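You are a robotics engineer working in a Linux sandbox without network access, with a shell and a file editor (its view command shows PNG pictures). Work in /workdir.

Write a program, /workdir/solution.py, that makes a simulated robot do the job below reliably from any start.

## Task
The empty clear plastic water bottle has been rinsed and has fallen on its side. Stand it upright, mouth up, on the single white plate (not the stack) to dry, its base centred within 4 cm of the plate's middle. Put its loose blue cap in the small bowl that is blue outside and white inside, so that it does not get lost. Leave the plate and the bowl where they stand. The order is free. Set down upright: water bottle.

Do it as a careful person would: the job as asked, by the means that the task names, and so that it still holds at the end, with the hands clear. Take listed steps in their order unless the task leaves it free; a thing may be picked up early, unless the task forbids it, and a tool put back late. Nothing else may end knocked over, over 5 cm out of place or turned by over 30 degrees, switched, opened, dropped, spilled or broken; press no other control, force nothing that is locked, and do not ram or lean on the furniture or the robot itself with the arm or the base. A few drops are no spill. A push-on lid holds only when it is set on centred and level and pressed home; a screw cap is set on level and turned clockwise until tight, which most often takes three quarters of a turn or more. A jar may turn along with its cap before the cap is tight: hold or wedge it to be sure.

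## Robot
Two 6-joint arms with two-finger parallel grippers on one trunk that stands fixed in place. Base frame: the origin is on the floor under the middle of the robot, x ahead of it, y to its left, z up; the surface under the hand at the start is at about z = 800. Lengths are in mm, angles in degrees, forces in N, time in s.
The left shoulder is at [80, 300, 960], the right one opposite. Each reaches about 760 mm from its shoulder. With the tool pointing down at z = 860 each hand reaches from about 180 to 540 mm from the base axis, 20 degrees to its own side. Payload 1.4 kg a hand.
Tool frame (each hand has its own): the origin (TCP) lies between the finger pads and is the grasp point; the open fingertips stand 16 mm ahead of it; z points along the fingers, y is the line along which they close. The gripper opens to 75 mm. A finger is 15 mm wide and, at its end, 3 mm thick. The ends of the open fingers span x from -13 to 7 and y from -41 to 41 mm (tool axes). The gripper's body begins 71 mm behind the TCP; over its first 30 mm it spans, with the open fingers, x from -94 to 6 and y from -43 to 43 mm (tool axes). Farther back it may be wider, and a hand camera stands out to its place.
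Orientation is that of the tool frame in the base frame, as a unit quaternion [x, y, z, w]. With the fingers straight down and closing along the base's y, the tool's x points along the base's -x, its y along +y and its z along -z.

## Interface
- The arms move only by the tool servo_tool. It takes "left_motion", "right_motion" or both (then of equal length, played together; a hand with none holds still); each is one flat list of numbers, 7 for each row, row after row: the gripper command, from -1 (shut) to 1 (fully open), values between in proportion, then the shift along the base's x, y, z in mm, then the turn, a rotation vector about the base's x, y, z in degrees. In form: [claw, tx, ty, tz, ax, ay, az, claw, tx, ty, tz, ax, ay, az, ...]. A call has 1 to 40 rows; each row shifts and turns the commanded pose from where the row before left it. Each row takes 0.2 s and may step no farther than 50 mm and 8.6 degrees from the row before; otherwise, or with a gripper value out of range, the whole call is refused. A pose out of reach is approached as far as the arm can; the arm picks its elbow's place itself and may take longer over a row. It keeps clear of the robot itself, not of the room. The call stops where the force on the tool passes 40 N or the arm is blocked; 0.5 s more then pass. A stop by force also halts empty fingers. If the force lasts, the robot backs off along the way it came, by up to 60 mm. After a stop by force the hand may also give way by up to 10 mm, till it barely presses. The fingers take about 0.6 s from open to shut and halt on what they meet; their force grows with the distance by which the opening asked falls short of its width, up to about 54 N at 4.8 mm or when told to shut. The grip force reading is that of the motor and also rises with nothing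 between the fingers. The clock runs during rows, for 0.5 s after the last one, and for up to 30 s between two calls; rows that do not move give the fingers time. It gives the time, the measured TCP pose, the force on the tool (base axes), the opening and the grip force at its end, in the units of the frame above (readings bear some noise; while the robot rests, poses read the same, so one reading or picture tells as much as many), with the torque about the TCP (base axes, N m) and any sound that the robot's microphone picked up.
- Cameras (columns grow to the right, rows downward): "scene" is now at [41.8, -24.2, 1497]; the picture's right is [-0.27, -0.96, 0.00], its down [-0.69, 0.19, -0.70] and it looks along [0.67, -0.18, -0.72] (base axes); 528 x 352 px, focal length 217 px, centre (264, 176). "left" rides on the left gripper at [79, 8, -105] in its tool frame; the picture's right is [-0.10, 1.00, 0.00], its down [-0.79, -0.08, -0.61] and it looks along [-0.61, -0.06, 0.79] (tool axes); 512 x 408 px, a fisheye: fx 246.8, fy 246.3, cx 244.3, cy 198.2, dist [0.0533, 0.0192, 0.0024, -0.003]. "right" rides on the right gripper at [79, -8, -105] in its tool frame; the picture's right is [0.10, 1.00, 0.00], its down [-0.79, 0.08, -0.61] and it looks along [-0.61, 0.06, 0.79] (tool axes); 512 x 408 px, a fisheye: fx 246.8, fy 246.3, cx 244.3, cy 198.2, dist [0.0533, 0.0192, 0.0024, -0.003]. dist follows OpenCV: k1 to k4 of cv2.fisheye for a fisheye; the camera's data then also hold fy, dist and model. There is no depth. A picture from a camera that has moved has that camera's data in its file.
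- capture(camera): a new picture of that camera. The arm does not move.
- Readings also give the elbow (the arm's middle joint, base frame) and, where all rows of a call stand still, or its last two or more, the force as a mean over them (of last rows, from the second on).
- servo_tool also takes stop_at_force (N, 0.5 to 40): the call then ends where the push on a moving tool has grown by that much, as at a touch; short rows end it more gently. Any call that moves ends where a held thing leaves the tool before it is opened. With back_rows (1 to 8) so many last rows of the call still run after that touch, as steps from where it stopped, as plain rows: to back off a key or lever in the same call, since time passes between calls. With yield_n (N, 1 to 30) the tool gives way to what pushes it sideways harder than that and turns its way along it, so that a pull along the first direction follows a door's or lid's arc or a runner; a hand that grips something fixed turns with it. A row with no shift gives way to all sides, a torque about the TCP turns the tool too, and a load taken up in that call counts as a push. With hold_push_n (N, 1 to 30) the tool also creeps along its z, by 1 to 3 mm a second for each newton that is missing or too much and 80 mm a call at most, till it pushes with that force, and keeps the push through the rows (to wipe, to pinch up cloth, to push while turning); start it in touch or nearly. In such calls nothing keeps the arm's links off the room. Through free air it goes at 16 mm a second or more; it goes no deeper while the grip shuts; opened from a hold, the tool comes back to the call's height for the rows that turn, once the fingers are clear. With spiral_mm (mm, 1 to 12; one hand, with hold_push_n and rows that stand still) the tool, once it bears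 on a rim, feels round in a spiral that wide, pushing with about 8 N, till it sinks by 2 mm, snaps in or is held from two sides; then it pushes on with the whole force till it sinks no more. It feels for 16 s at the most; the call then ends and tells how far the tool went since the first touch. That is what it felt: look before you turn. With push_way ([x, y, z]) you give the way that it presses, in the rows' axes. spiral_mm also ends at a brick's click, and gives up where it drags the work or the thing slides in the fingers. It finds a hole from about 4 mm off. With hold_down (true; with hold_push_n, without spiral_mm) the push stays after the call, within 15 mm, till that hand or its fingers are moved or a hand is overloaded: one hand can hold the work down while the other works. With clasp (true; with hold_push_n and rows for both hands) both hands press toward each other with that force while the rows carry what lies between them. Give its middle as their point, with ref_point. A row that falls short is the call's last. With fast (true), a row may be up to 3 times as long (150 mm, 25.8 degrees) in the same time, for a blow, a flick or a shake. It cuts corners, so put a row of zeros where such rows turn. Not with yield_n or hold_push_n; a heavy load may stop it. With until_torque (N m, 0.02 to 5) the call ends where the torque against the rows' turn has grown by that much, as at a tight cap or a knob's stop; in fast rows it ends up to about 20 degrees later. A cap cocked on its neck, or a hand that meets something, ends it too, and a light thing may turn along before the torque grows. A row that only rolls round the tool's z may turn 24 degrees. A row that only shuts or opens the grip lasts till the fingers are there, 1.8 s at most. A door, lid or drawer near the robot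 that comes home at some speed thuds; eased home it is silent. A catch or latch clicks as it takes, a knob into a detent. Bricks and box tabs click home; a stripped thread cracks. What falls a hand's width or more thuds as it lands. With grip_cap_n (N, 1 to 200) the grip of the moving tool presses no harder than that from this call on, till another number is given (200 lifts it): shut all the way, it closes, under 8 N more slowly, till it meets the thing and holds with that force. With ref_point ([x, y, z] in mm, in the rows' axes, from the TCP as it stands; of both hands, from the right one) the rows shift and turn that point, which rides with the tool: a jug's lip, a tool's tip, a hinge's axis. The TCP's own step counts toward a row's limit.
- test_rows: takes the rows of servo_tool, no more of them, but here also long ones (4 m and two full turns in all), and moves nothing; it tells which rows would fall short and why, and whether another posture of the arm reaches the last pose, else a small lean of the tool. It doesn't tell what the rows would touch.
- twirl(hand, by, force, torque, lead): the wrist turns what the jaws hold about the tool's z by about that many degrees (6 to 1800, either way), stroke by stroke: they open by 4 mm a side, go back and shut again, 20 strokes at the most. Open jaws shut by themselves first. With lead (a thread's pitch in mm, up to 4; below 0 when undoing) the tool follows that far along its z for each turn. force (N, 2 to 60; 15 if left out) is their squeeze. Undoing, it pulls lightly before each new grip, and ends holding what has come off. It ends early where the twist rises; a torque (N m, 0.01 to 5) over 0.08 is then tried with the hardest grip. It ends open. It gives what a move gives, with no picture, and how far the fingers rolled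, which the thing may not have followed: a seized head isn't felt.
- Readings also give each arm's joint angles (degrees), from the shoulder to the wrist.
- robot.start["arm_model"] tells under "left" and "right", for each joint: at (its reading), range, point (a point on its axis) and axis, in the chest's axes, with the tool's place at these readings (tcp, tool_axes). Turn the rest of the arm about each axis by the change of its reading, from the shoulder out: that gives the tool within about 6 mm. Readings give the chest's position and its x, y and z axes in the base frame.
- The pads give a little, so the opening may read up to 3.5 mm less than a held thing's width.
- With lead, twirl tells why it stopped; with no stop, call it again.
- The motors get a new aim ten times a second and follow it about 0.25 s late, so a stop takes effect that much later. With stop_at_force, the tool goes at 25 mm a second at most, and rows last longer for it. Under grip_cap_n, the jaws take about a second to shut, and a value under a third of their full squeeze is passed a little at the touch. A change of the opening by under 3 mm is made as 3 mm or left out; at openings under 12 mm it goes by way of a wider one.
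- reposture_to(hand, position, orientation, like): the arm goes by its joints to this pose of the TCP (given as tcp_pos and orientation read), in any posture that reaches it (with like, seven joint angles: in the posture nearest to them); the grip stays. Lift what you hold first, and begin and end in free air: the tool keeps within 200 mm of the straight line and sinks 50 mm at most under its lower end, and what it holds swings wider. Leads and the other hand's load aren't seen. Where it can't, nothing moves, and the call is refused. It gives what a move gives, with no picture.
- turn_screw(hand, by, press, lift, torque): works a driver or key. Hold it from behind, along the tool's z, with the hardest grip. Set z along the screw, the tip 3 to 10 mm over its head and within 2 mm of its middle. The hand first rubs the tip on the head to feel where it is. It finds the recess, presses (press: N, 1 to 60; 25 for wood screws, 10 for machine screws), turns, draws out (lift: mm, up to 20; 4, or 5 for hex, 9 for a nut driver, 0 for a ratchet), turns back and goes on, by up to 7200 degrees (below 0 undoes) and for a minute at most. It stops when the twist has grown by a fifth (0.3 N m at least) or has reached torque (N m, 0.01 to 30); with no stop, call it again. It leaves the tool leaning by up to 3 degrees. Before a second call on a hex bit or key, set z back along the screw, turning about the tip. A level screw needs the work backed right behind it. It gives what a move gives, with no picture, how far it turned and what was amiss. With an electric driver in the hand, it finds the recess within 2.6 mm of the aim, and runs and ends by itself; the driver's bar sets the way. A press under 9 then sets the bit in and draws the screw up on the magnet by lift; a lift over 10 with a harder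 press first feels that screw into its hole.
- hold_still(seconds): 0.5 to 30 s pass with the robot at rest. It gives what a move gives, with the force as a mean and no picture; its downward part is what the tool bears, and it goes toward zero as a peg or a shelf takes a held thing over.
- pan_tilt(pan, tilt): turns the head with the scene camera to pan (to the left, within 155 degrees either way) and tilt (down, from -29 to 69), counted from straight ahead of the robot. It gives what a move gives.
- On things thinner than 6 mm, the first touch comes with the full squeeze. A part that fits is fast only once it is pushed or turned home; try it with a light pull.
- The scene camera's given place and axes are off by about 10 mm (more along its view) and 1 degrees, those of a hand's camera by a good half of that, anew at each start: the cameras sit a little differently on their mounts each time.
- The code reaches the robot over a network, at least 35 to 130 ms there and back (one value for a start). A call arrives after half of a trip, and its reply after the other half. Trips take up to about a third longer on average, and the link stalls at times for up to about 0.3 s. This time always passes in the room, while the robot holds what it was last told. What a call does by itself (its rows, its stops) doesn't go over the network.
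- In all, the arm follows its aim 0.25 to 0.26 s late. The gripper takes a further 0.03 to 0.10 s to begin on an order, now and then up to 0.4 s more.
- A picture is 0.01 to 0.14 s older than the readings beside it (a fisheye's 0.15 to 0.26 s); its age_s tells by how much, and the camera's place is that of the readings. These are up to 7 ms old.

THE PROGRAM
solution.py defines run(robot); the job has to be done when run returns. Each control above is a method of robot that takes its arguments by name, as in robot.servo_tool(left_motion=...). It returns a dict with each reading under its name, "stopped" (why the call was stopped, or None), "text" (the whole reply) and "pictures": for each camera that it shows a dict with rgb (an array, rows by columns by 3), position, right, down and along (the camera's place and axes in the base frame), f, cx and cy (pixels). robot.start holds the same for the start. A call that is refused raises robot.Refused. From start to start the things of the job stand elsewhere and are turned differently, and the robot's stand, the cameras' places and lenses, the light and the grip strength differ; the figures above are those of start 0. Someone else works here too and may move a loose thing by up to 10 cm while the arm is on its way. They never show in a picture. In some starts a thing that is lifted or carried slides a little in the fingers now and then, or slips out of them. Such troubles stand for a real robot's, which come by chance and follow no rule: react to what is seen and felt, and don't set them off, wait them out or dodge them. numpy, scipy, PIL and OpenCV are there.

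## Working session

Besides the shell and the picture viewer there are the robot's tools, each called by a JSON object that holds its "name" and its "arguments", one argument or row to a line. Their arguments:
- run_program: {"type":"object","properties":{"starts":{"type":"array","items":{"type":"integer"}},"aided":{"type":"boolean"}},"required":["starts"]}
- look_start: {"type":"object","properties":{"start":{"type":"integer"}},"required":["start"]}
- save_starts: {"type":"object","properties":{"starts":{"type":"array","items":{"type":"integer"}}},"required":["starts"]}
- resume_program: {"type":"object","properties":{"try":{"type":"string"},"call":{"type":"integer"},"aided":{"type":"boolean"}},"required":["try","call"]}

Start 0 reads:
clock: 0.0
left_tcp_pos: [397.6, 302.5, 885.2]
left_orientation: [0.001, 1.0, 0.004, 0.001]
left_wrist_force: [-0.8, 0.0, 0.5]
left_wrist_torque: [-0.05, -0.01, 0.01]
left_finger_gap: 74.9
left_finger_force: 0.1
left_joint angles: [-0.2, 26.7, 0.0, 93.3, 59.9, 90.4, -0.3]
left_elbow: [198.1, 301.0, 1196.1]
right_tcp_pos: [394.4, -299.6, 884.5]
right_orientation: [-0.005, 1.0, -0.004, -0.006]
right_wrist_force: [-0.1, -0.5, -0.1]
right_wrist_torque: [0.0, -0.03, 0.0]
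right_finger_gap: 74.9
right_finger_force: 0.1
right_joint angles: [0.3, 26.8, 0.0, 93.4, 60.5, 90.5, -0.3]
right_elbow: [199.1, -299.1, 1196.1]
chest position: [-0.0, 0.1, 959.9]
chest axes: [[1.0, 0.0, 0.0], [0.0, 1.0, 0.0], [0.0, 0.0, 1.0]]
head pan, tilt: [-15.4, 45.9]
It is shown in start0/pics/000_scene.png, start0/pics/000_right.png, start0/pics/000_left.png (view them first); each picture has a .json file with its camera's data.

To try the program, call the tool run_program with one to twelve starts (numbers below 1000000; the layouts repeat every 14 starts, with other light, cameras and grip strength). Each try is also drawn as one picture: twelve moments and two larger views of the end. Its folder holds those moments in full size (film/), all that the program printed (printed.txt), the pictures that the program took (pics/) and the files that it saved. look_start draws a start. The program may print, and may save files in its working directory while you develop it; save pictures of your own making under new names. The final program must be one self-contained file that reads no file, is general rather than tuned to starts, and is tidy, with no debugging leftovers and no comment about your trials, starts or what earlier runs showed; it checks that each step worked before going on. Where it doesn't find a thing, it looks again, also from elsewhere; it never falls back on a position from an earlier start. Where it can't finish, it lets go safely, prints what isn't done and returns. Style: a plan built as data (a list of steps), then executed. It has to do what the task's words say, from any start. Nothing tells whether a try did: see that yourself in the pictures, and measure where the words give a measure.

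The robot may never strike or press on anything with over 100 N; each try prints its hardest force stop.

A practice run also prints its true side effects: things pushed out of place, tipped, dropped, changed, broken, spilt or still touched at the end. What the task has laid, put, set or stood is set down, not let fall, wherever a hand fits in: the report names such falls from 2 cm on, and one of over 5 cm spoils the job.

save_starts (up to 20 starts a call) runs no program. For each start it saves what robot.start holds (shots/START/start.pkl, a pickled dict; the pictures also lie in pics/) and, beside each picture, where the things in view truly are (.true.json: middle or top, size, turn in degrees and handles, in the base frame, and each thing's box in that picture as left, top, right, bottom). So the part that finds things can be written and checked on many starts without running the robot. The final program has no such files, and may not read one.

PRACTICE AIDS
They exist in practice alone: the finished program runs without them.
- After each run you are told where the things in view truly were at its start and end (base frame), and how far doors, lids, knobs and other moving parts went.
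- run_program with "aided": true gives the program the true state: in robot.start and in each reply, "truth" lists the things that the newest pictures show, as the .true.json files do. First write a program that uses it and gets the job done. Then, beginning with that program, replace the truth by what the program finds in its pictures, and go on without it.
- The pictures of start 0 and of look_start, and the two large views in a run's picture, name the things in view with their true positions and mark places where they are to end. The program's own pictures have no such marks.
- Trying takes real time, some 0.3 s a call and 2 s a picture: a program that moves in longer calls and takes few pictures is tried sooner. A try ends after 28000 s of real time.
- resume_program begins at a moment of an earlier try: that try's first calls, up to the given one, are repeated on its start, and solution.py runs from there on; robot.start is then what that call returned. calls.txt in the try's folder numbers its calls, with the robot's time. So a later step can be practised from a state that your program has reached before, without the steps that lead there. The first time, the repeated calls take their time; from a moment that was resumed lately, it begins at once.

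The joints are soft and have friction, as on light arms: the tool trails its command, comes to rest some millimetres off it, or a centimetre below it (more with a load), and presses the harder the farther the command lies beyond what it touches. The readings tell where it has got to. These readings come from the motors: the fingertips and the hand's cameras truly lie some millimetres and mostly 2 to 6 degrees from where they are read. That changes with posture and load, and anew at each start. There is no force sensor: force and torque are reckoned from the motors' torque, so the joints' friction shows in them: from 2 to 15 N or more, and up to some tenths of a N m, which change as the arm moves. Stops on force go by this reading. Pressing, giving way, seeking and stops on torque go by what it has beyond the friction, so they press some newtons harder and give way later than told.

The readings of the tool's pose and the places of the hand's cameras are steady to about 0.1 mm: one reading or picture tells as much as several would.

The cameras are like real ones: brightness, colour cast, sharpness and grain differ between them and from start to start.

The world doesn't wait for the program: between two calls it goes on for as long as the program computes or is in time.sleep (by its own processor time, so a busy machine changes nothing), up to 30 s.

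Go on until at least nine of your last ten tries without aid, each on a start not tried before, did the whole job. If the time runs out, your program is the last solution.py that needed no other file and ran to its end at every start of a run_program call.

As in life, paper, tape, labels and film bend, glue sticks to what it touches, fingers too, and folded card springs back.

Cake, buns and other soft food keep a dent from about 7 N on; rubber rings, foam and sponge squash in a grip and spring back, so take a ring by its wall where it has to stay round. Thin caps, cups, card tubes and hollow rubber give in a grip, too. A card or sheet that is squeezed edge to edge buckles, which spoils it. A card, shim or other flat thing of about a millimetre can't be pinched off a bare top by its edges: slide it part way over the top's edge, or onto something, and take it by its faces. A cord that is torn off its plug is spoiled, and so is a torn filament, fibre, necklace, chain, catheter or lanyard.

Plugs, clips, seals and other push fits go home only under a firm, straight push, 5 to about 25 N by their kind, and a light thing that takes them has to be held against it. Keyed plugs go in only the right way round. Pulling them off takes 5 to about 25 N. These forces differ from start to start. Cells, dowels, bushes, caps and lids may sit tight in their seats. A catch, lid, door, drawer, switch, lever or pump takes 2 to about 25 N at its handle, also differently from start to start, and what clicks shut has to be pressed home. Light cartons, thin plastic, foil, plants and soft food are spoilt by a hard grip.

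```bash
cd /workdir; ls -laR . | head -50; cat start0/pics/*.json; nproc; free -g; python3 -c "import cv2, numpy, scipy; print(cv2.__version__, numpy.__version__, scipy.__version__)"; pip list 2>/dev/null
```

```text
.:
total 16
drwxr-xr-x  4 agent agent 4096 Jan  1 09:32 .
drwxr-xr-x 22 root  root  4096 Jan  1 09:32 ..
drwxr-xr-x  2 agent agent 4096 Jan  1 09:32 pics
drwxr-xr-x  3 agent agent 4096 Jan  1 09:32 start0

./pics:
total 8
drwxr-xr-x 2 agent agent 4096 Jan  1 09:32 .
drwxr-xr-x 4 agent agent 4096 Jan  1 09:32 ..

./start0:
total 12
drwxr-xr-x 3 agent agent 4096 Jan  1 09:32 .
drwxr-xr-x 4 agent agent 4096 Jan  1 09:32 ..
drwxr-xr-x 2 agent agent 4096 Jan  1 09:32 pics

./start0/pics:
total 984
drwxr-xr-x 2 agent agent   4096 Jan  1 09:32 .
drwxr-xr-x 3 agent agent   4096 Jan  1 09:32 ..
-rw-r--r-- 1 agent agent    268 Jan  1  1970 000_left.json
-rw-r--r-- 1 agent agent 323870 Jan  1  1970 000_left.png
-rw-r--r-- 1 agent agent    272 Jan  1  1970 000_right.json
-rw-r--r-- 1 agent agent 318078 Jan  1  1970 000_right.png
-rw-r--r-- 1 agent agent    195 Jan  1  1970 000_scene.json
-rw-r--r-- 1 agent agent 337172 Jan  1  1970 000_scene.png
{"position": [318.6, 310.8, 990.2], "right": [0.0989, 0.995, 0.008], "down": [0.7849, -0.083, 0.6141], "along": [0.6117, -0.0544, -0.7892], "f": 246.8, "cx": 244.3, "cy": 198.2, "fy": 246.3, "dist": [0.0533, 0.0192, 0.0024, -0.003], "model": "fisheye", "age_s": 0.212}{"position": [317.2, -307.7, 989.9], "right": [-0.1079, 0.9942, -0.0054], "down": [0.7929, 0.0894, 0.6028], "along": [0.5997, 0.0608, -0.7979], "f": 246.8, "cx": 244.3, "cy": 198.2, "fy": 246.3, "dist": [0.0533, 0.0192, 0.0024, -0.003], "model": "fisheye", "age_s": 0.181}{"position": [41.8, -24.2, 1497.0], "right": [-0.2655, -0.9641, 0.0], "down": [-0.692, 0.1906,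 -0.6963], "along": [0.6713, -0.1849, -0.7177], "f": 217.0, "cx": 264.0, "cy": 176.0, "age_s": 0.114}2
               total        used        free      shared  buff/cache   available
Mem:               3           0           3           0           0           3
Swap:              0           0           0
4.12.0 2.3.5 1.16.1
```

View /workdir/start0/pics/000_scene.png

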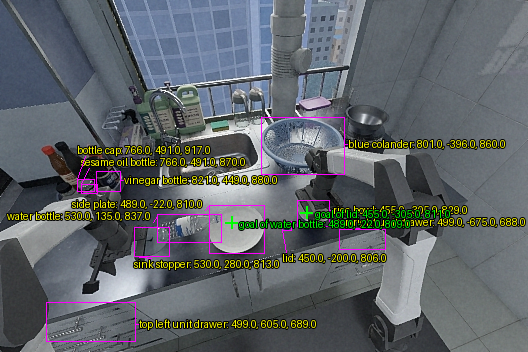

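View /workdir/start0/pics/000_right.png

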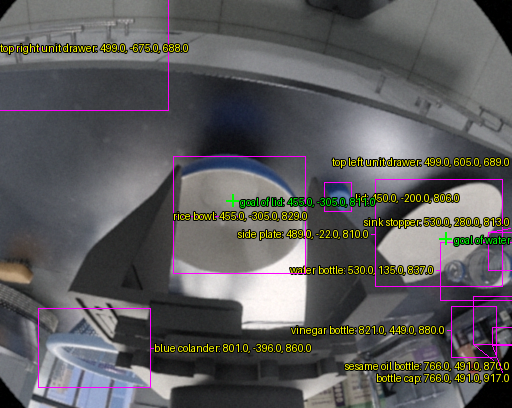

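View /workdir/start0/pics/000_left.png

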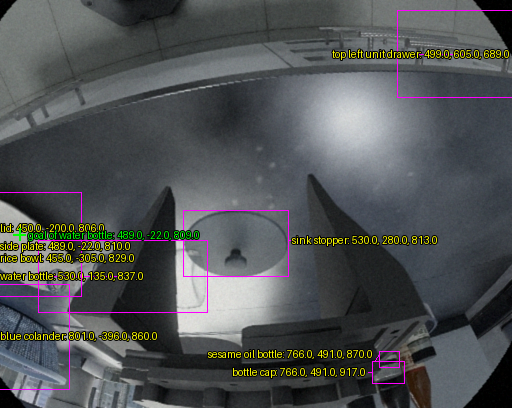

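{"name": "save_starts", "arguments": {
  "starts": [0,1,2,3,4,5,6,7,8,9,10,11,12,13,14,15,16,17,18,19]
}}

```text
shots/0: start.pkl, pics/000_scene.true.json, pics/000_right.true.json, pics/000_left.true.json
shots/1: start.pkl, pics/000_scene.true.json, pics/000_right.true.json, pics/000_left.true.json
shots/2: start.pkl, pics/000_scene.true.json, pics/000_right.true.json, pics/000_left.true.json
shots/3: start.pkl, pics/000_scene.true.json, pics/000_right.true.json, pics/000_left.true.json
shots/4: start.pkl, pics/000_scene.true.json, pics/000_right.true.json, pics/000_left.true.json
shots/5: start.pkl, pics/000_scene.true.json, pics/000_right.true.json, pics/000_left.true.json
shots/6: start.pkl, pics/000_scene.true.json, pics/000_right.true.json, pics/000_left.true.json
shots/7: start.pkl, pics/000_scene.true.json, pics/000_right.true.json, pics/000_left.true.json
shots/8: start.pkl, pics/000_scene.true.json, pics/000_right.true.json, pics/000_left.true.json
start 9: the simulator could not run this start; take another
start 10: the simulator could not run this start; take another
shots/11: start.pkl, pics/000_scene.true.json, pics/000_right.true.json, pics/000_left.true.json
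shots/12: start.pkl, pics/000_scene.true.json, pics/000_right.true.json, pics/000_left.true.json
shots/13: start.pkl, pics/000_scene.true.json, pics/000_right.true.json, pics/000_left.true.json
shots/14: start.pkl, pics/000_scene.true.json, pics/000_right.true.json, pics/000_left.true.json
shots/15: start.pkl, pics/000_scene.true.json, pics/000_right.true.json, pics/000_left.true.json
shots/16: start.pkl, pics/000_scene.true.json, pics/000_right.true.json, pics/000_left.true.json
shots/17: start.pkl, pics/000_scene.true.json, pics/000_right.true.json, pics/000_left.true.json
shots/18: start.pkl, pics/000_scene.true.json, pics/000_right.true.json, pics/000_left.true.json
shots/19: start.pkl, pics/000_scene.true.json, pics/000_right.true.json, pics/000_left.true.json
```

```bash
cd /workdir; ls shots/0 shots/0/pics; cat shots/0/pics/000_scene.true.json; echo; python3 -c "
import pickle
d=pickle.load(open('shots/0/start.pkl','rb'))
for k,v in d.items():
    if k=='pictures':
        for c,p in v.items(): print(c,{a:(b if a!='rgb' else b.shape) for a,b in p.items()})
    else: print(k,':',v)
"
```

```text
shots/0:
pics
start.pkl

shots/0/pics:
000_left.json
000_left.png
000_left.true.json
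000_right.json
000_right.png
000_right.true.json
000_scene.json
000_scene.png
000_scene.true.json
{"time_s": 0.0, "things": [{"name": "water bottle", "centre": [530.0, 135.0, 837.0], "size": [64.0, 64.0, 213.0], "yaw": -111.0, "tilt": 89, "foot_top_z": [804.0, 871.0], "box": [157, 214, 221, 242]}, {"name": "side plate", "centre": [489.0, -22.0, 810.0], "size": [200.0, 197.0, 20.0], "yaw": 6.0, "tilt": 0, "foot_top_z": [800.0, 820.0], "box": [209, 205, 264, 253]}, {"name": "lid", "centre": [450.0, -200.0, 806.0], "size": [32.0, 32.0, 13.0], "yaw": -90.0, "tilt": 0, "foot_top_z": [800.0, 813.0], "box": [282, 221, 291, 230]}, {"name": "rice bowl", "centre": [455.0, -305.0, 829.0], "size": [120.0, 117.0, 58.0], "yaw": -83.0, "tilt": 0, "foot_top_z": [800.0, 858.0], "box": [297, 200, 329, 226]}, {"name": "sink stopper", "centre": [530.0, 280.0, 813.0], "size": [116.0, 116.0, 27.0], "yaw": 0.0, "tilt": 0, "foot_top_z": [800.0, 827.0], "handles": [[530.0, 280.0, 820.0]], "box": [134, 227, 169, 256]}, {"name": "top left unit drawer", "centre": [499.0, 605.0, 689.0], "handles": [[342.0, 605.0, 701.0]], "moves": "slides", "axis": [-1.0, 0.0, 0.0], "now": 0.0, "shut_open": [0.0, 273.0], "box": [46, 302, 135, 341]}, {"name": "sesame oil bottle", "centre": [766.0, 491.0, 870.0], "size": [45.0, 45.0, 105.0], "yaw": -30.0, "tilt": 0, "foot_top_z": [818.0, 923.0], "box": [81, 184, 97, 193]}, {"name": "bottle cap", "centre": [766.0, 491.0, 917.0], "size": [46.0, 46.0, 18.0], "yaw": -30.0, "tilt": 0, "foot_top_z": [908.0, 926.0], "box": [77, 179, 94, 191]}, {"name": "blue colander", "centre": [801.0, -396.0, 860.0], "size": [380.0, 380.0, 121.0], "yaw": -90.0, "tilt": 0, "foot_top_z": [800.0, 921.0], "box": [261, 117, 344, 174]}, {"name": "top right unit drawer", "centre": [499.0, -675.0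, 688.0], "handles": [[342.0, -675.0, 701.0]], "moves": "slides", "axis": [-1.0, 0.0, 0.0], "now": 0.0, "shut_open": [0.0, 273.0], "box": [339, 229, 385, 249]}, {"name": "vinegar bottle", "centre": [821.0, 449.0, 880.0], "size": [47.0, 47.0, 125.0], "yaw": -20.0, "tilt": 0, "foot_top_z": [818.0, 943.0], "box": [96, 171, 120, 191]}]}
stopped : None
text : clock: 0.0
left_tcp_pos: [397.6, 302.5, 885.2]
left_orientation: [0.001, 1.0, 0.004, 0.001]
left_wrist_force: [-0.8, 0.0, 0.5]
left_wrist_torque: [-0.05, -0.01, 0.01]
left_finger_gap: 74.9
left_finger_force: 0.1
left_joint angles: [-0.2, 26.7, 0.0, 93.3, 59.9, 90.4, -0.3]
left_elbow: [198.1, 301.0, 1196.1]
right_tcp_pos: [394.4, -299.6, 884.5]
right_orientation: [-0.005, 1.0, -0.004, -0.006]
right_wrist_force: [-0.1, -0.5, -0.1]
right_wrist_torque: [0.0, -0.03, 0.0]
right_finger_gap: 74.9
right_finger_force: 0.1
right_joint angles: [0.3, 26.8, 0.0, 93.4, 60.5, 90.5, -0.3]
right_elbow: [199.1, -299.1, 1196.1]
chest position: [-0.0, 0.1, 959.9]
chest axes: [[1.0, 0.0, 0.0], [0.0, 1.0, 0.0], [0.0, 0.0, 1.0]]
head pan, tilt: [-15.4, 45.9]
clock : 0.0
left_tcp_pos : [397.6, 302.5, 885.2]
left_orientation : [0.001, 1.0, 0.004, 0.001]
left_wrist_force : [-0.8, 0.0, 0.5]
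left_wrist_torque : [-0.05, -0.01, 0.01]
left_finger_gap : 74.9
left_finger_force : 0.1
left_joint angles : [-0.2, 26.7, 0.0, 93.3, 59.9, 90.4, -0.3]
left_elbow : [198.1, 301.0, 1196.1]
right_tcp_pos : [394.4, -299.6, 884.5]
right_orientation : [-0.005, 1.0, -0.004, -0.006]
right_wrist_force : [-0.1, -0.5, -0.1]
right_wrist_torque : [0.0, -0.03, 0.0]
right_finger_gap : 74.9
right_finger_force : 0.1
right_joint angles : [0.3, 26.8, 0.0, 93.4, 60.5, 90.5, -0.3]
right_elbow : [199.1, -299.1, 1196.1]
chest position : [-0.0, 0.1, 959.9]
chest axes : [[1.0, 0.0, 0.0], [0.0, 1.0, 0.0], [0.0, 0.0, 1.0]]
head pan, tilt : [-15.4, 45.9]
scene {'position': array([  41.8,  -24.2, 1497. ]), 'right': array([-0.2655, -0.9641,  0.    ]), 'down': array([-0.692 ,  0.1906, -0.6963]), 'along': array([ 0.6713, -0.1849, -0.7177]), 'f': 217.0, 'cx': 264.0, 'cy': 176.0, 'age_s': 0.114, 'rgb': (352, 528, 3)}
right {'position': array([ 317.2, -307.7,  989.9]), 'right': array([-0.1079,  0.9942, -0.0054]), 'down': array([0.7929, 0.0894, 0.6028]), 'along': array([ 0.5997,  0.0608, -0.7979]), 'f': 246.8, 'cx': 244.3, 'cy': 198.2, 'fy': 246.3, 'dist': array([ 0.0533,  0.0192,  0.0024, -0.003 ]), 'model': 'fisheye', 'age_s': 0.181, 'rgb': (408, 512, 3)}
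left {'position': array([318.6, 310.8, 990.2]), 'right': array([0.0989, 0.995 , 0.008 ]), 'down': array([ 0.7849, -0.083 ,  0.6141]), 'along': array([ 0.6117, -0.0544, -0.7892]), 'f': 246.8, 'cx': 244.3, 'cy': 198.2, 'fy': 246.3, 'dist': array([ 0.0533,  0.0192,  0.0024, -0.003 ]), 'model': 'fisheye', 'age_s': 0.212, 'rgb': (408, 512, 3)}
arm_model : {'left': {'at': [-0.22, 26.66, 0.0, 93.3, 59.89, 90.37, -0.33], 'range': [[-148.0, 173.0], [-88.0, 118.0], [0.0, 0.0], [2.0, 175.0], [-88.0, 88.0], [2.0, 178.0], [-118.0, 118.0]], 'point': [[60.0, 300.0, -40.9], [80.0, 300.1, 0.0], [80.0, 300.1, 0.0], [198.5, 300.5, 235.9], [440.7, 301.4, 165.6], [480.4, 301.6, 91.7], [441.0, 301.7, 56.3]], 'axis': [[0.0, 0.0, -1.0], [-0.0038, 1.0, 0.0], [0.0, 0.0, 0.0], [-0.0038, 1.0, 0.0], [-0.0038, 1.0, 0.0], [1.0, 0.0038, 0.0026], [-0.0026, -0.0065, 1.0]], 'slides': [False, False, False, False, False, False, False], 'tcp': [397.3, 302.6, -74.8], 'tool_axes': [[-1.0, 0.0019, -0.0026], [0.0019, 1.0, 0.0065], [0.0026, 0.0065, -1.0]]}, 'right': {'at': [0.31, 26.84, 0.0, 93.37, 60.45, 90.46, -0.27], 'range': [[-148.0, 173.0], [-88.0, 118.0], [0.0, 0.0], [2.0, 175.0], [-88.0, 88.0], [2.0, 178.0], [-118.0, 118.0]], 'point': [[60.0, -300.0, -40.9], [80.0, -299.9, 0.0], [80.0, -299.9, 0.0], [199.2, -299.2, 235.6], [441.1, -297.9, 164.1], [479.8, -297.8, 89.7], [439.8, -298.3, 54.9]], 'axis': [[0.0, 0.0, 1.0], [-0.0053, 1.0, 0.0], [0.0, 0.0, 0.0], [-0.0053, 1.0, 0.0], [-0.0053, 1.0, 0.0], [-0.9999, -0.0053, 0.0115], [-0.0115, -0.0081, -0.9999]], 'slides': [False, False, False, False, False, False, False], 'tcp': [394.4, -299.8, -75.6], 'tool_axes': [[-0.9999, -0.0101, 0.0116], [-0.0102, 0.9999, -0.0079], [-0.0115, -0.0081, -0.9999]]}}
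```

```bash
cd /workdir; python3 -c "
import pickle,json,os
for s in range(20):
    if not os.path.exists(f'shots/{s}/start.pkl'): continue
    d=pickle.load(open(f'shots/{s}/start.pkl','rb'))
    T={}
    for c in ['scene','left','right']:
        for t in json.load(open(f'shots/{s}/pics/000_{c}.true.json'))['things']:
            T[t['name']+str(t['centre'])]=t
    print('---',s,d['head pan, tilt'],d['left_tcp_pos'],d['right_tcp_pos'],d['pictures']['scene']['position'],d['pictures']['scene']['f'],d['chest position'])
    for t in T.values():
        if 'size' in t: print('   ',t['name'],t['centre'],t['size'],t['yaw'],t['tilt'],t['foot_top_z'])
"
python3 -c "
import cv2,numpy as np,os
ims=[]
for s in range(20):
    p=f'/workdir/shots/{s}/pics/000_scene.png'
    if os.path.exists(p):
        im=cv2.imread(p); cv2.putText(im,str(s),(5,25),0,0.9,(0,255,255),2); ims.append(im)
for k in range(3):
    a=ims[k*6:k*6+6]
    cv2.imwrite(f'/tmp/m{k}.png',np.vstack([np.hstack(a[:3]),np.hstack(a[3:])]))
"
```

```text
--- 0 [-15.4, 45.9] [397.6, 302.5, 885.2] [394.4, -299.6, 884.5] [  41.8  -24.2 1497. ] 217.0 [-0.0, 0.1, 959.9]
    water bottle [530.0, 135.0, 837.0] [64.0, 64.0, 213.0] -111.0 89 [804.0, 871.0]
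    side plate [489.0, -22.0, 810.0] [200.0, 197.0, 20.0] 6.0 0 [800.0, 820.0]
    lid [450.0, -200.0, 806.0] [32.0, 32.0, 13.0] -90.0 0 [800.0, 813.0]
    rice bowl [455.0, -305.0, 829.0] [120.0, 117.0, 58.0] -83.0 0 [800.0, 858.0]
    sink stopper [530.0, 280.0, 813.0] [116.0, 116.0, 27.0] 0.0 0 [800.0, 827.0]
    sesame oil bottle [766.0, 491.0, 870.0] [45.0, 45.0, 105.0] -30.0 0 [818.0, 923.0]
    bottle cap [766.0, 491.0, 917.0] [46.0, 46.0, 18.0] -30.0 0 [908.0, 926.0]
    blue colander [801.0, -396.0, 860.0] [380.0, 380.0, 121.0] -90.0 0 [800.0, 921.0]
    vinegar bottle [821.0, 449.0, 880.0] [47.0, 47.0, 125.0] -20.0 0 [818.0, 943.0]
--- 1 [-3.5, 64.8] [399.4, 300.1, 885.5] [397.4, -299.6, 884.6] [  21.2   -4.1 1470.6] 227.3 [0.0, -0.0, 959.9]
    water bottle [535.0, 103.0, 843.0] [64.0, 64.0, 213.0] 141.0 103 [780.0, 905.0]
    side plate [538.0, 46.0, 810.0] [200.0, 197.0, 20.0] 144.0 0 [800.0, 820.0]
    lid [450.0, -200.0, 806.0] [32.0, 32.0, 13.0] -90.0 0 [800.0, 813.0]
    rice bowl [481.0, -373.0, 829.0] [120.0, 117.0, 58.0] -103.0 0 [800.0, 858.0]
    sink stopper [530.0, 280.0, 813.0] [116.0, 116.0, 27.0] 0.0 0 [800.0, 827.0]
    sesame oil bottle [766.0, 491.0, 870.0] [45.0, 45.0, 105.0] -30.0 0 [818.0, 923.0]
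    bottle cap [766.0, 491.0, 917.0] [46.0, 46.0, 18.0] -30.0 0 [908.0, 926.0]
    blue colander [801.0, -396.0, 860.0] [380.0, 380.0, 121.0] -90.0 0 [800.0, 921.0]
    vinegar bottle [821.0, 449.0, 880.0] [47.0, 47.0, 125.0] -20.0 0 [818.0, 943.0]
--- 2 [-21.7, 54.7] [397.9, 299.8, 885.3] [397.3, -297.2, 884.3] [  29.4  -30.  1483.7] 224.4 [-0.0, 0.0, 960.0]
    water bottle [580.0, 96.0, 841.0] [64.0, 64.0, 213.0] -164.0 87 [799.0, 883.0]
    side plate [601.0, -49.0, 810.0] [200.0, 197.0, 20.0] -46.0 0 [800.0, 820.0]
    lid [500.0, -250.0, 806.0] [32.0, 32.0, 13.0] -90.0 0 [800.0, 813.0]
    rice bowl [528.0, -425.0, 829.0] [120.0, 117.0, 58.0] -19.0 0 [800.0, 858.0]
    sink stopper [580.0, 230.0, 813.0] [116.0, 116.0, 27.0] 0.0 0 [800.0, 827.0]
    sesame oil bottle [816.0, 441.0, 870.0] [45.0, 45.0, 105.0] -30.0 0 [818.0, 923.0]
    bottle cap [816.0, 441.0, 917.0] [46.0, 46.0, 18.0] -30.0 0 [908.0, 926.0]
--- 3 [-13.6, 67.0] [397.3, 302.9, 885.7] [397.8, -302.8, 884.7] [  16.2  -15.  1467.9] 227.4 [-0.1, -0.1, 959.9]
    water bottle [485.0, 132.0, 834.0] [64.0, 64.0, 213.0] 176.0 91 [795.0, 873.0]
    side plate [434.0, -56.0, 810.0] [200.0, 197.0, 20.0] -98.0 0 [800.0, 820.0]
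    lid [400.0, -200.0, 806.0] [32.0, 32.0, 13.0] -90.0 0 [800.0, 813.0]
    rice bowl [472.0, -295.0, 829.0] [120.0, 117.0, 58.0] 179.0 0 [800.0, 858.0]
    sink stopper [480.0, 280.0, 813.0] [116.0, 116.0, 27.0] 0.0 0 [800.0, 827.0]
    blue colander [751.0, -396.0, 860.0] [380.0, 380.0, 121.0] -90.0 0 [800.0, 921.0]
    sesame oil bottle [716.0, 491.0, 870.0] [45.0, 45.0, 105.0] -30.0 0 [818.0, 923.0]
    bottle cap [716.0, 491.0, 917.0] [46.0, 46.0, 18.0] -30.0 0 [908.0, 926.0]
    vinegar bottle [771.0, 449.0, 880.0] [47.0, 47.0, 125.0] -20.0 0 [818.0, 943.0]
    bottle cap [771.0, 449.0, 954.0] [51.0, 51.0, 72.0] -20.0 0 [918.0, 990.0]
    chilli oil bottle [763.0, 506.0, 877.0] [43.0, 43.0, 118.0] -50.0 0 [818.0, 936.0]
    bottle cap [763.0, 506.0, 930.0] [34.0, 34.0, 18.0] -50.0 0 [921.0, 939.0]
    jar lid [738.0, 578.0, 902.0] [44.0, 44.0, 18.0] -90.0 0 [893.0, 911.0]
    pepper jar [738.0, 578.0, 863.0] [45.0, 45.0, 90.0] -90.0 0 [818.0, 908.0]
--- 4 [1.3, 61.9] [396.4, 303.3, 885.1] [397.5, -299.4, 884.6] [  25.5    1.7 1474.1] 230.0 [0.1, 0.1, 959.9]
    water bottle [530.0, 186.0, 840.0] [64.0, 64.0, 213.0] -97.0 88 [804.0, 876.0]
    side plate [489.0, 40.0, 810.0] [200.0, 197.0, 20.0] -84.0 0 [800.0, 820.0]
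    lid [450.0, -150.0, 806.0] [32.0, 32.0, 13.0] -90.0 0 [800.0, 813.0]
    rice bowl [508.0, -336.0, 829.0] [120.0, 117.0, 58.0] -169.0 0 [800.0, 858.0]
    sink stopper [530.0, 330.0, 813.0] [116.0, 116.0, 27.0] 0.0 0 [800.0, 827.0]
    blue colander [801.0, -346.0, 860.0] [380.0, 380.0, 121.0] -90.0 0 [800.0, 921.0]
    nail brush [680.0, -620.0, 817.0] [95.0, 36.0, 34.0] -75.0 0 [800.0, 834.0]
    sesame oil bottle [766.0, 541.0, 870.0] [45.0, 45.0, 105.0] -30.0 0 [818.0, 923.0]
    bottle cap [766.0, 541.0, 917.0] [46.0, 46.0, 18.0] -30.0 0 [908.0, 926.0]
--- 5 [8.1, 62.8] [397.8, 301.0, 885.7] [396.7, -302.6, 884.5] [  23.6    9.9 1473. ] 242.4 [0.1, 0.0, 960.1]
    water bottle [538.0, 197.0, 844.0] [64.0, 64.0, 213.0] -166.0 86 [797.0, 890.0]
    side plate [544.0, 57.0, 810.0] [200.0, 197.0, 20.0] -160.0 0 [800.0, 820.0]
    lid [450.0, -150.0, 806.0] [32.0, 32.0, 13.0] -90.0 0 [800.0, 813.0]
    rice bowl [493.0, -263.0, 829.0] [120.0, 117.0, 58.0] -22.0 0 [800.0, 858.0]
    sink stopper [530.0, 330.0, 813.0] [116.0, 116.0, 27.0] 0.0 0 [800.0, 827.0]
    blue colander [801.0, -346.0, 860.0] [380.0, 380.0, 121.0] -90.0 0 [800.0, 921.0]
    nail brush [680.0, -620.0, 817.0] [95.0, 36.0, 34.0] -75.0 0 [800.0, 834.0]
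    sesame oil bottle [766.0, 541.0, 870.0] [45.0, 45.0, 105.0] -30.0 0 [818.0, 923.0]
    bottle cap [766.0, 541.0, 917.0] [46.0, 46.0, 18.0] -30.0 0 [908.0, 926.0]
--- 6 [8.9, 51.8] [399.0, 303.5, 885.9] [397.4, -302.5, 884.4] [  37.7   13.  1487.9] 245.1 [0.0, 0.1, 960.1]
    water bottle [535.0, 132.0, 834.0] [64.0, 64.0, 213.0] 176.0 91 [795.0, 873.0]
    side plate [537.0, -56.0, 810.0] [200.0, 197.0, 20.0] -94.0 0 [800.0, 820.0]
    lid [450.0, -200.0, 806.0] [32.0, 32.0, 13.0] -90.0 0 [800.0, 813.0]
    rice bowl [550.0, -270.0, 829.0] [120.0, 117.0, 58.0] -90.0 0 [800.0, 858.0]
    sink stopper [530.0, 280.0, 813.0] [116.0, 116.0, 27.0] 0.0 0 [800.0, 827.0]
    sesame oil bottle [766.0, 491.0, 870.0] [45.0, 45.0, 105.0] -30.0 0 [818.0, 923.0]
    bottle cap [766.0, 491.0, 917.0] [46.0, 46.0, 18.0] -30.0 0 [908.0, 926.0]
    blue colander [801.0, -396.0, 860.0] [380.0, 380.0, 121.0] -90.0 0 [800.0, 921.0]
    vinegar bottle [821.0, 449.0, 880.0] [47.0, 47.0, 125.0] -20.0 0 [818.0, 943.0]
--- 7 [2.6, 63.1] [396.1, 299.1, 890.2] [399.4, -301.2, 884.2] [  23.9    3.2 1472.7] 264.5 [0.1, -0.1, 960.0]
    water bottle [535.0, 112.0, 846.0] [64.0, 64.0, 213.0] 135.0 105 [781.0, 912.0]
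    side plate [532.0, 35.0, 810.0] [200.0, 197.0, 20.0] 60.0 0 [800.0, 820.0]
    lid [450.0, -200.0, 806.0] [32.0, 32.0, 13.0] -90.0 0 [800.0, 813.0]
    rice bowl [495.0, -325.0, 829.0] [120.0, 117.0, 58.0] -37.0 0 [800.0, 858.0]
    sink stopper [530.0, 280.0, 813.0] [116.0, 116.0, 27.0] 0.0 0 [800.0, 827.0]
    blue colander [801.0, -396.0, 860.0] [380.0, 380.0, 121.0] -90.0 0 [800.0, 921.0]
    sesame oil bottle [766.0, 491.0, 870.0] [45.0, 45.0, 105.0] -30.0 0 [818.0, 923.0]
    bottle cap [766.0, 491.0, 917.0] [46.0, 46.0, 18.0] -30.0 0 [908.0, 926.0]
--- 8 [-12.2, 51.1] [396.5, 298.6, 892.2] [401.2, -297.8, 889.6] [  37.5  -18.  1488.9] 246.8 [-0.0, 0.1, 959.9]
    water bottle [532.0, 87.0, 836.0] [64.0, 64.0, 213.0] -180.0 90 [799.0, 873.0]
    side plate [567.0, -74.0, 810.0] [200.0, 197.0, 20.0] -145.0 0 [800.0, 820.0]
    lid [450.0, -250.0, 806.0] [32.0, 32.0, 13.0] -90.0 0 [800.0, 813.0]
    rice bowl [504.0, -385.0, 829.0] [120.0, 117.0, 58.0] 138.0 0 [800.0, 858.0]
    sink stopper [530.0, 230.0, 813.0] [116.0, 116.0, 27.0] 0.0 0 [800.0, 827.0]
    sesame oil bottle [766.0, 441.0, 870.0] [45.0, 45.0, 105.0] -30.0 0 [818.0, 923.0]
    bottle cap [766.0, 441.0, 917.0] [46.0, 46.0, 18.0] -30.0 0 [908.0, 926.0]
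    blue colander [801.0, -446.0, 860.0] [380.0, 380.0, 121.0] -90.0 0 [800.0, 921.0]
    vinegar bottle [821.0, 399.0, 880.0] [47.0, 47.0, 125.0] -20.0 0 [818.0, 943.0]
    bottle cap [821.0, 399.0, 954.0] [51.0, 51.0, 72.0] -20.0 0 [918.0, 990.0]
    chilli oil bottle [813.0, 456.0, 877.0] [43.0, 43.0, 118.0] -50.0 0 [818.0, 936.0]
    bottle cap [813.0, 456.0, 930.0] [34.0, 34.0, 18.0] -50.0 0 [921.0, 939.0]
--- 11 [-13.5, 48.2] [399.8, 302.7, 885.7] [397.4, -302.5, 884.6] [  40.3  -20.7 1493.4] 229.1 [-0.0, -0.0, 960.0]
    water bottle [535.0, 132.0, 834.0] [64.0, 64.0, 213.0] 176.0 91 [795.0, 873.0]
    side plate [548.0, -67.0, 810.0] [200.0, 197.0, 20.0] 91.0 0 [800.0, 820.0]
    lid [450.0, -200.0, 806.0] [32.0, 32.0, 13.0] -90.0 0 [800.0, 813.0]
    rice bowl [514.0, -329.0, 829.0] [120.0, 117.0, 58.0] 73.0 0 [800.0, 858.0]
    sink stopper [530.0, 280.0, 813.0] [116.0, 116.0, 27.0] 0.0 0 [800.0, 827.0]
    sesame oil bottle [766.0, 491.0, 870.0] [45.0, 45.0, 105.0] -30.0 0 [818.0, 923.0]
    bottle cap [766.0, 491.0, 917.0] [46.0, 46.0, 18.0] -30.0 0 [908.0, 926.0]
    blue colander [801.0, -396.0, 860.0] [380.0, 380.0, 121.0] -90.0 0 [800.0, 921.0]
    vinegar bottle [821.0, 449.0, 880.0] [47.0, 47.0, 125.0] -20.0 0 [818.0, 943.0]
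--- 12 [-8.5, 64.1] [397.4, 303.3, 885.7] [397.6, -299.3, 884.7] [  21.6  -10.1 1471.4] 239.5 [0.2, -0.0, 959.8]
    water bottle [538.0, 114.0, 848.0] [64.0, 64.0, 213.0] 131.0 106 [781.0, 915.0]
    side plate [538.0, 31.0, 810.0] [200.0, 197.0, 20.0] -107.0 0 [800.0, 820.0]
    lid [450.0, -200.0, 806.0] [32.0, 32.0, 13.0] -90.0 0 [800.0, 813.0]
    rice bowl [534.0, -305.0, 829.0] [120.0, 117.0, 58.0] -179.0 0 [800.0, 858.0]
    sink stopper [530.0, 280.0, 813.0] [116.0, 116.0, 27.0] 0.0 0 [800.0, 827.0]
    sesame oil bottle [766.0, 491.0, 870.0] [45.0, 45.0, 105.0] -30.0 0 [818.0, 923.0]
    bottle cap [766.0, 491.0, 917.0] [46.0, 46.0, 18.0] -30.0 0 [908.0, 926.0]
    blue colander [801.0, -396.0, 860.0] [380.0, 380.0, 121.0] -90.0 0 [800.0, 921.0]
    vinegar bottle [821.0, 449.0, 880.0] [47.0, 47.0, 125.0] -20.0 0 [818.0, 943.0]
--- 13 [-3.8, 59.9] [393.1, 302.5, 890.9] [398.6, -299.4, 884.5] [  28.2   -5.  1476.6] 238.7 [0.3, 0.3, 960.0]
    water bottle [536.0, 125.0, 832.0] [64.0, 64.0, 213.0] 173.0 91 [792.0, 872.0]
    side plate [596.0, -72.0, 810.0] [200.0, 197.0, 20.0] 94.0 0 [800.0, 820.0]
    lid [450.0, -200.0, 806.0] [32.0, 32.0, 13.0] -90.0 0 [800.0, 813.0]
    rice bowl [507.0, -336.0, 829.0] [120.0, 117.0, 58.0] 178.0 0 [800.0, 858.0]
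    sink stopper [530.0, 280.0, 813.0] [116.0, 116.0, 27.0] 0.0 0 [800.0, 827.0]
    blue colander [801.0, -396.0, 860.0] [380.0, 380.0, 121.0] -90.0 0 [800.0, 921.0]
    sesame oil bottle [766.0, 491.0, 870.0] [45.0, 45.0, 105.0] -30.0 0 [818.0, 923.0]
    bottle cap [766.0, 491.0, 917.0] [46.0, 46.0, 18.0] -30.0 0 [908.0, 926.0]
--- 14 [6.6, 59.3] [397.0, 299.4, 885.4] [394.2, -303.2, 885.1] [  28.7    8.7 1477.3] 219.7 [-0.0, -0.1, 960.0]
    water bottle [530.0, 135.0, 837.0] [64.0, 64.0, 213.0] -111.0 89 [804.0, 871.0]
    side plate [489.0, -22.0, 810.0] [200.0, 197.0, 20.0] 6.0 0 [800.0, 820.0]
    lid [450.0, -200.0, 806.0] [32.0, 32.0, 13.0] -90.0 0 [800.0, 813.0]
    rice bowl [455.0, -305.0, 829.0] [120.0, 117.0, 58.0] -83.0 0 [800.0, 858.0]
    sink stopper [530.0, 280.0, 813.0] [116.0, 116.0, 27.0] 0.0 0 [800.0, 827.0]
    sesame oil bottle [766.0, 491.0, 870.0] [45.0, 45.0, 105.0] -30.0 0 [818.0, 923.0]
    bottle cap [766.0, 491.0, 917.0] [46.0, 46.0, 18.0] -30.0 0 [908.0, 926.0]
    blue colander [801.0, -396.0, 860.0] [380.0, 380.0, 121.0] -90.0 0 [800.0, 921.0]
    vinegar bottle [821.0, 449.0, 880.0] [47.0, 47.0, 125.0] -20.0 0 [818.0, 943.0]
--- 15 [-1.2, 52.3] [399.2, 299.5, 885.7] [397.3, -299.7, 884.6] [  38.1   -1.7 1487.2] 231.0 [-0.1, -0.2, 960.1]
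    water bottle [535.0, 103.0, 843.0] [64.0, 64.0, 213.0] 141.0 103 [780.0, 905.0]
    side plate [538.0, 46.0, 810.0] [200.0, 197.0, 20.0] 144.0 0 [800.0, 820.0]
    lid [450.0, -200.0, 806.0] [32.0, 32.0, 13.0] -90.0 0 [800.0, 813.0]
    rice bowl [481.0, -373.0, 829.0] [120.0, 117.0, 58.0] -103.0 0 [800.0, 858.0]
    sink stopper [530.0, 280.0, 813.0] [116.0, 116.0, 27.0] 0.0 0 [800.0, 827.0]
    sesame oil bottle [766.0, 491.0, 870.0] [45.0, 45.0, 105.0] -30.0 0 [818.0, 923.0]
    bottle cap [766.0, 491.0, 917.0] [46.0, 46.0, 18.0] -30.0 0 [908.0, 926.0]
    blue colander [801.0, -396.0, 860.0] [380.0, 380.0, 121.0] -90.0 0 [800.0, 921.0]
    vinegar bottle [821.0, 449.0, 880.0] [47.0, 47.0, 125.0] -20.0 0 [818.0, 943.0]
--- 16 [-7.5, 60.1] [397.9, 298.6, 885.3] [397.3, -297.4, 884.3] [  27.4   -9.6 1476.3] 270.2 [-0.1, 0.0, 959.9]
    water bottle [580.0, 96.0, 841.0] [64.0, 64.0, 213.0] -164.0 87 [799.0, 883.0]
    side plate [601.0, -49.0, 810.0] [200.0, 197.0, 20.0] -46.0 0 [800.0, 820.0]
    lid [500.0, -250.0, 806.0] [32.0, 32.0, 13.0] -90.0 0 [800.0, 813.0]
    rice bowl [528.0, -425.0, 829.0] [120.0, 117.0, 58.0] -19.0 0 [800.0, 858.0]
    sink stopper [580.0, 230.0, 813.0] [116.0, 116.0, 27.0] 0.0 0 [800.0, 827.0]
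    sesame oil bottle [816.0, 441.0, 870.0] [45.0, 45.0, 105.0] -30.0 0 [818.0, 923.0]
    bottle cap [816.0, 441.0, 917.0] [46.0, 46.0, 18.0] -30.0 0 [908.0, 926.0]
--- 17 [10.6, 67.2] [397.1, 297.1, 885.9] [397.9, -302.7, 884.7] [  16.7   11.8 1467.8] 207.4 [-0.1, 0.0, 960.1]
    water bottle [485.0, 132.0, 834.0] [64.0, 64.0, 213.0] 176.0 91 [795.0, 873.0]
    side plate [434.0, -56.0, 810.0] [200.0, 197.0, 20.0] -98.0 0 [800.0, 820.0]
    lid [400.0, -200.0, 806.0] [32.0, 32.0, 13.0] -90.0 0 [800.0, 813.0]
    rice bowl [472.0, -295.0, 829.0] [120.0, 117.0, 58.0] 179.0 0 [800.0, 858.0]
    sink stopper [480.0, 280.0, 813.0] [116.0, 116.0, 27.0] 0.0 0 [800.0, 827.0]
    blue colander [751.0, -396.0, 860.0] [380.0, 380.0, 121.0] -90.0 0 [800.0, 921.0]
    sesame oil bottle [716.0, 491.0, 870.0] [45.0, 45.0, 105.0] -30.0 0 [818.0, 923.0]
    bottle cap [716.0, 491.0, 917.0] [46.0, 46.0, 18.0] -30.0 0 [908.0, 926.0]
    vinegar bottle [771.0, 449.0, 880.0] [47.0, 47.0, 125.0] -20.0 0 [818.0, 943.0]
    bottle cap [771.0, 449.0, 954.0] [51.0, 51.0, 72.0] -20.0 0 [918.0, 990.0]
    chilli oil bottle [763.0, 506.0, 877.0] [43.0, 43.0, 118.0] -50.0 0 [818.0, 936.0]
    bottle cap [763.0, 506.0, 930.0] [34.0, 34.0, 18.0] -50.0 0 [921.0, 939.0]
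    nail brush [630.0, -670.0, 817.0] [95.0, 36.0, 34.0] -75.0 0 [800.0, 834.0]
    jar lid [738.0, 578.0, 902.0] [44.0, 44.0, 18.0] -90.0 0 [893.0, 911.0]
--- 18 [-4.6, 52.4] [396.7, 303.2, 885.7] [397.0, -302.4, 884.8] [  37.7   -6.7 1487. ] 261.0 [0.1, 0.0, 960.0]
    water bottle [530.0, 186.0, 840.0] [64.0, 64.0, 213.0] -97.0 88 [804.0, 876.0]
    side plate [489.0, 40.0, 810.0] [200.0, 197.0, 20.0] -84.0 0 [800.0, 820.0]
    lid [450.0, -150.0, 806.0] [32.0, 32.0, 13.0] -90.0 0 [800.0, 813.0]
    rice bowl [508.0, -336.0, 829.0] [120.0, 117.0, 58.0] -169.0 0 [800.0, 858.0]
    sink stopper [530.0, 330.0, 813.0] [116.0, 116.0, 27.0] 0.0 0 [800.0, 827.0]
    blue colander [801.0, -346.0, 860.0] [380.0, 380.0, 121.0] -90.0 0 [800.0, 921.0]
    nail brush [680.0, -620.0, 817.0] [95.0, 36.0, 34.0] -75.0 0 [800.0, 834.0]
    sesame oil bottle [766.0, 541.0, 870.0] [45.0, 45.0, 105.0] -30.0 0 [818.0, 923.0]
    bottle cap [766.0, 541.0, 917.0] [46.0, 46.0, 18.0] -30.0 0 [908.0, 926.0]
--- 19 [-8.7, 56.1] [397.6, 298.0, 885.0] [397.2, -300.6, 884.4] [  32.5  -12.1 1481.7] 234.1 [0.0, -0.1, 960.1]
    water bottle [538.0, 197.0, 844.0] [64.0, 64.0, 213.0] -166.0 86 [797.0, 890.0]
    side plate [544.0, 57.0, 810.0] [200.0, 197.0, 20.0] -160.0 0 [800.0, 820.0]
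    lid [450.0, -150.0, 806.0] [32.0, 32.0, 13.0] -90.0 0 [800.0, 813.0]
    rice bowl [493.0, -263.0, 829.0] [120.0, 117.0, 58.0] -22.0 0 [800.0, 858.0]
    sink stopper [530.0, 330.0, 813.0] [116.0, 116.0, 27.0] 0.0 0 [800.0, 827.0]
    blue colander [801.0, -346.0, 860.0] [380.0, 380.0, 121.0] -90.0 0 [800.0, 921.0]
    nail brush [680.0, -620.0, 817.0] [95.0, 36.0, 34.0] -75.0 0 [800.0, 834.0]
    sesame oil bottle [766.0, 541.0, 870.0] [45.0, 45.0, 105.0] -30.0 0 [818.0, 923.0]
    bottle cap [766.0, 541.0, 917.0] [46.0, 46.0, 18.0] -30.0 0 [908.0, 926.0]
```

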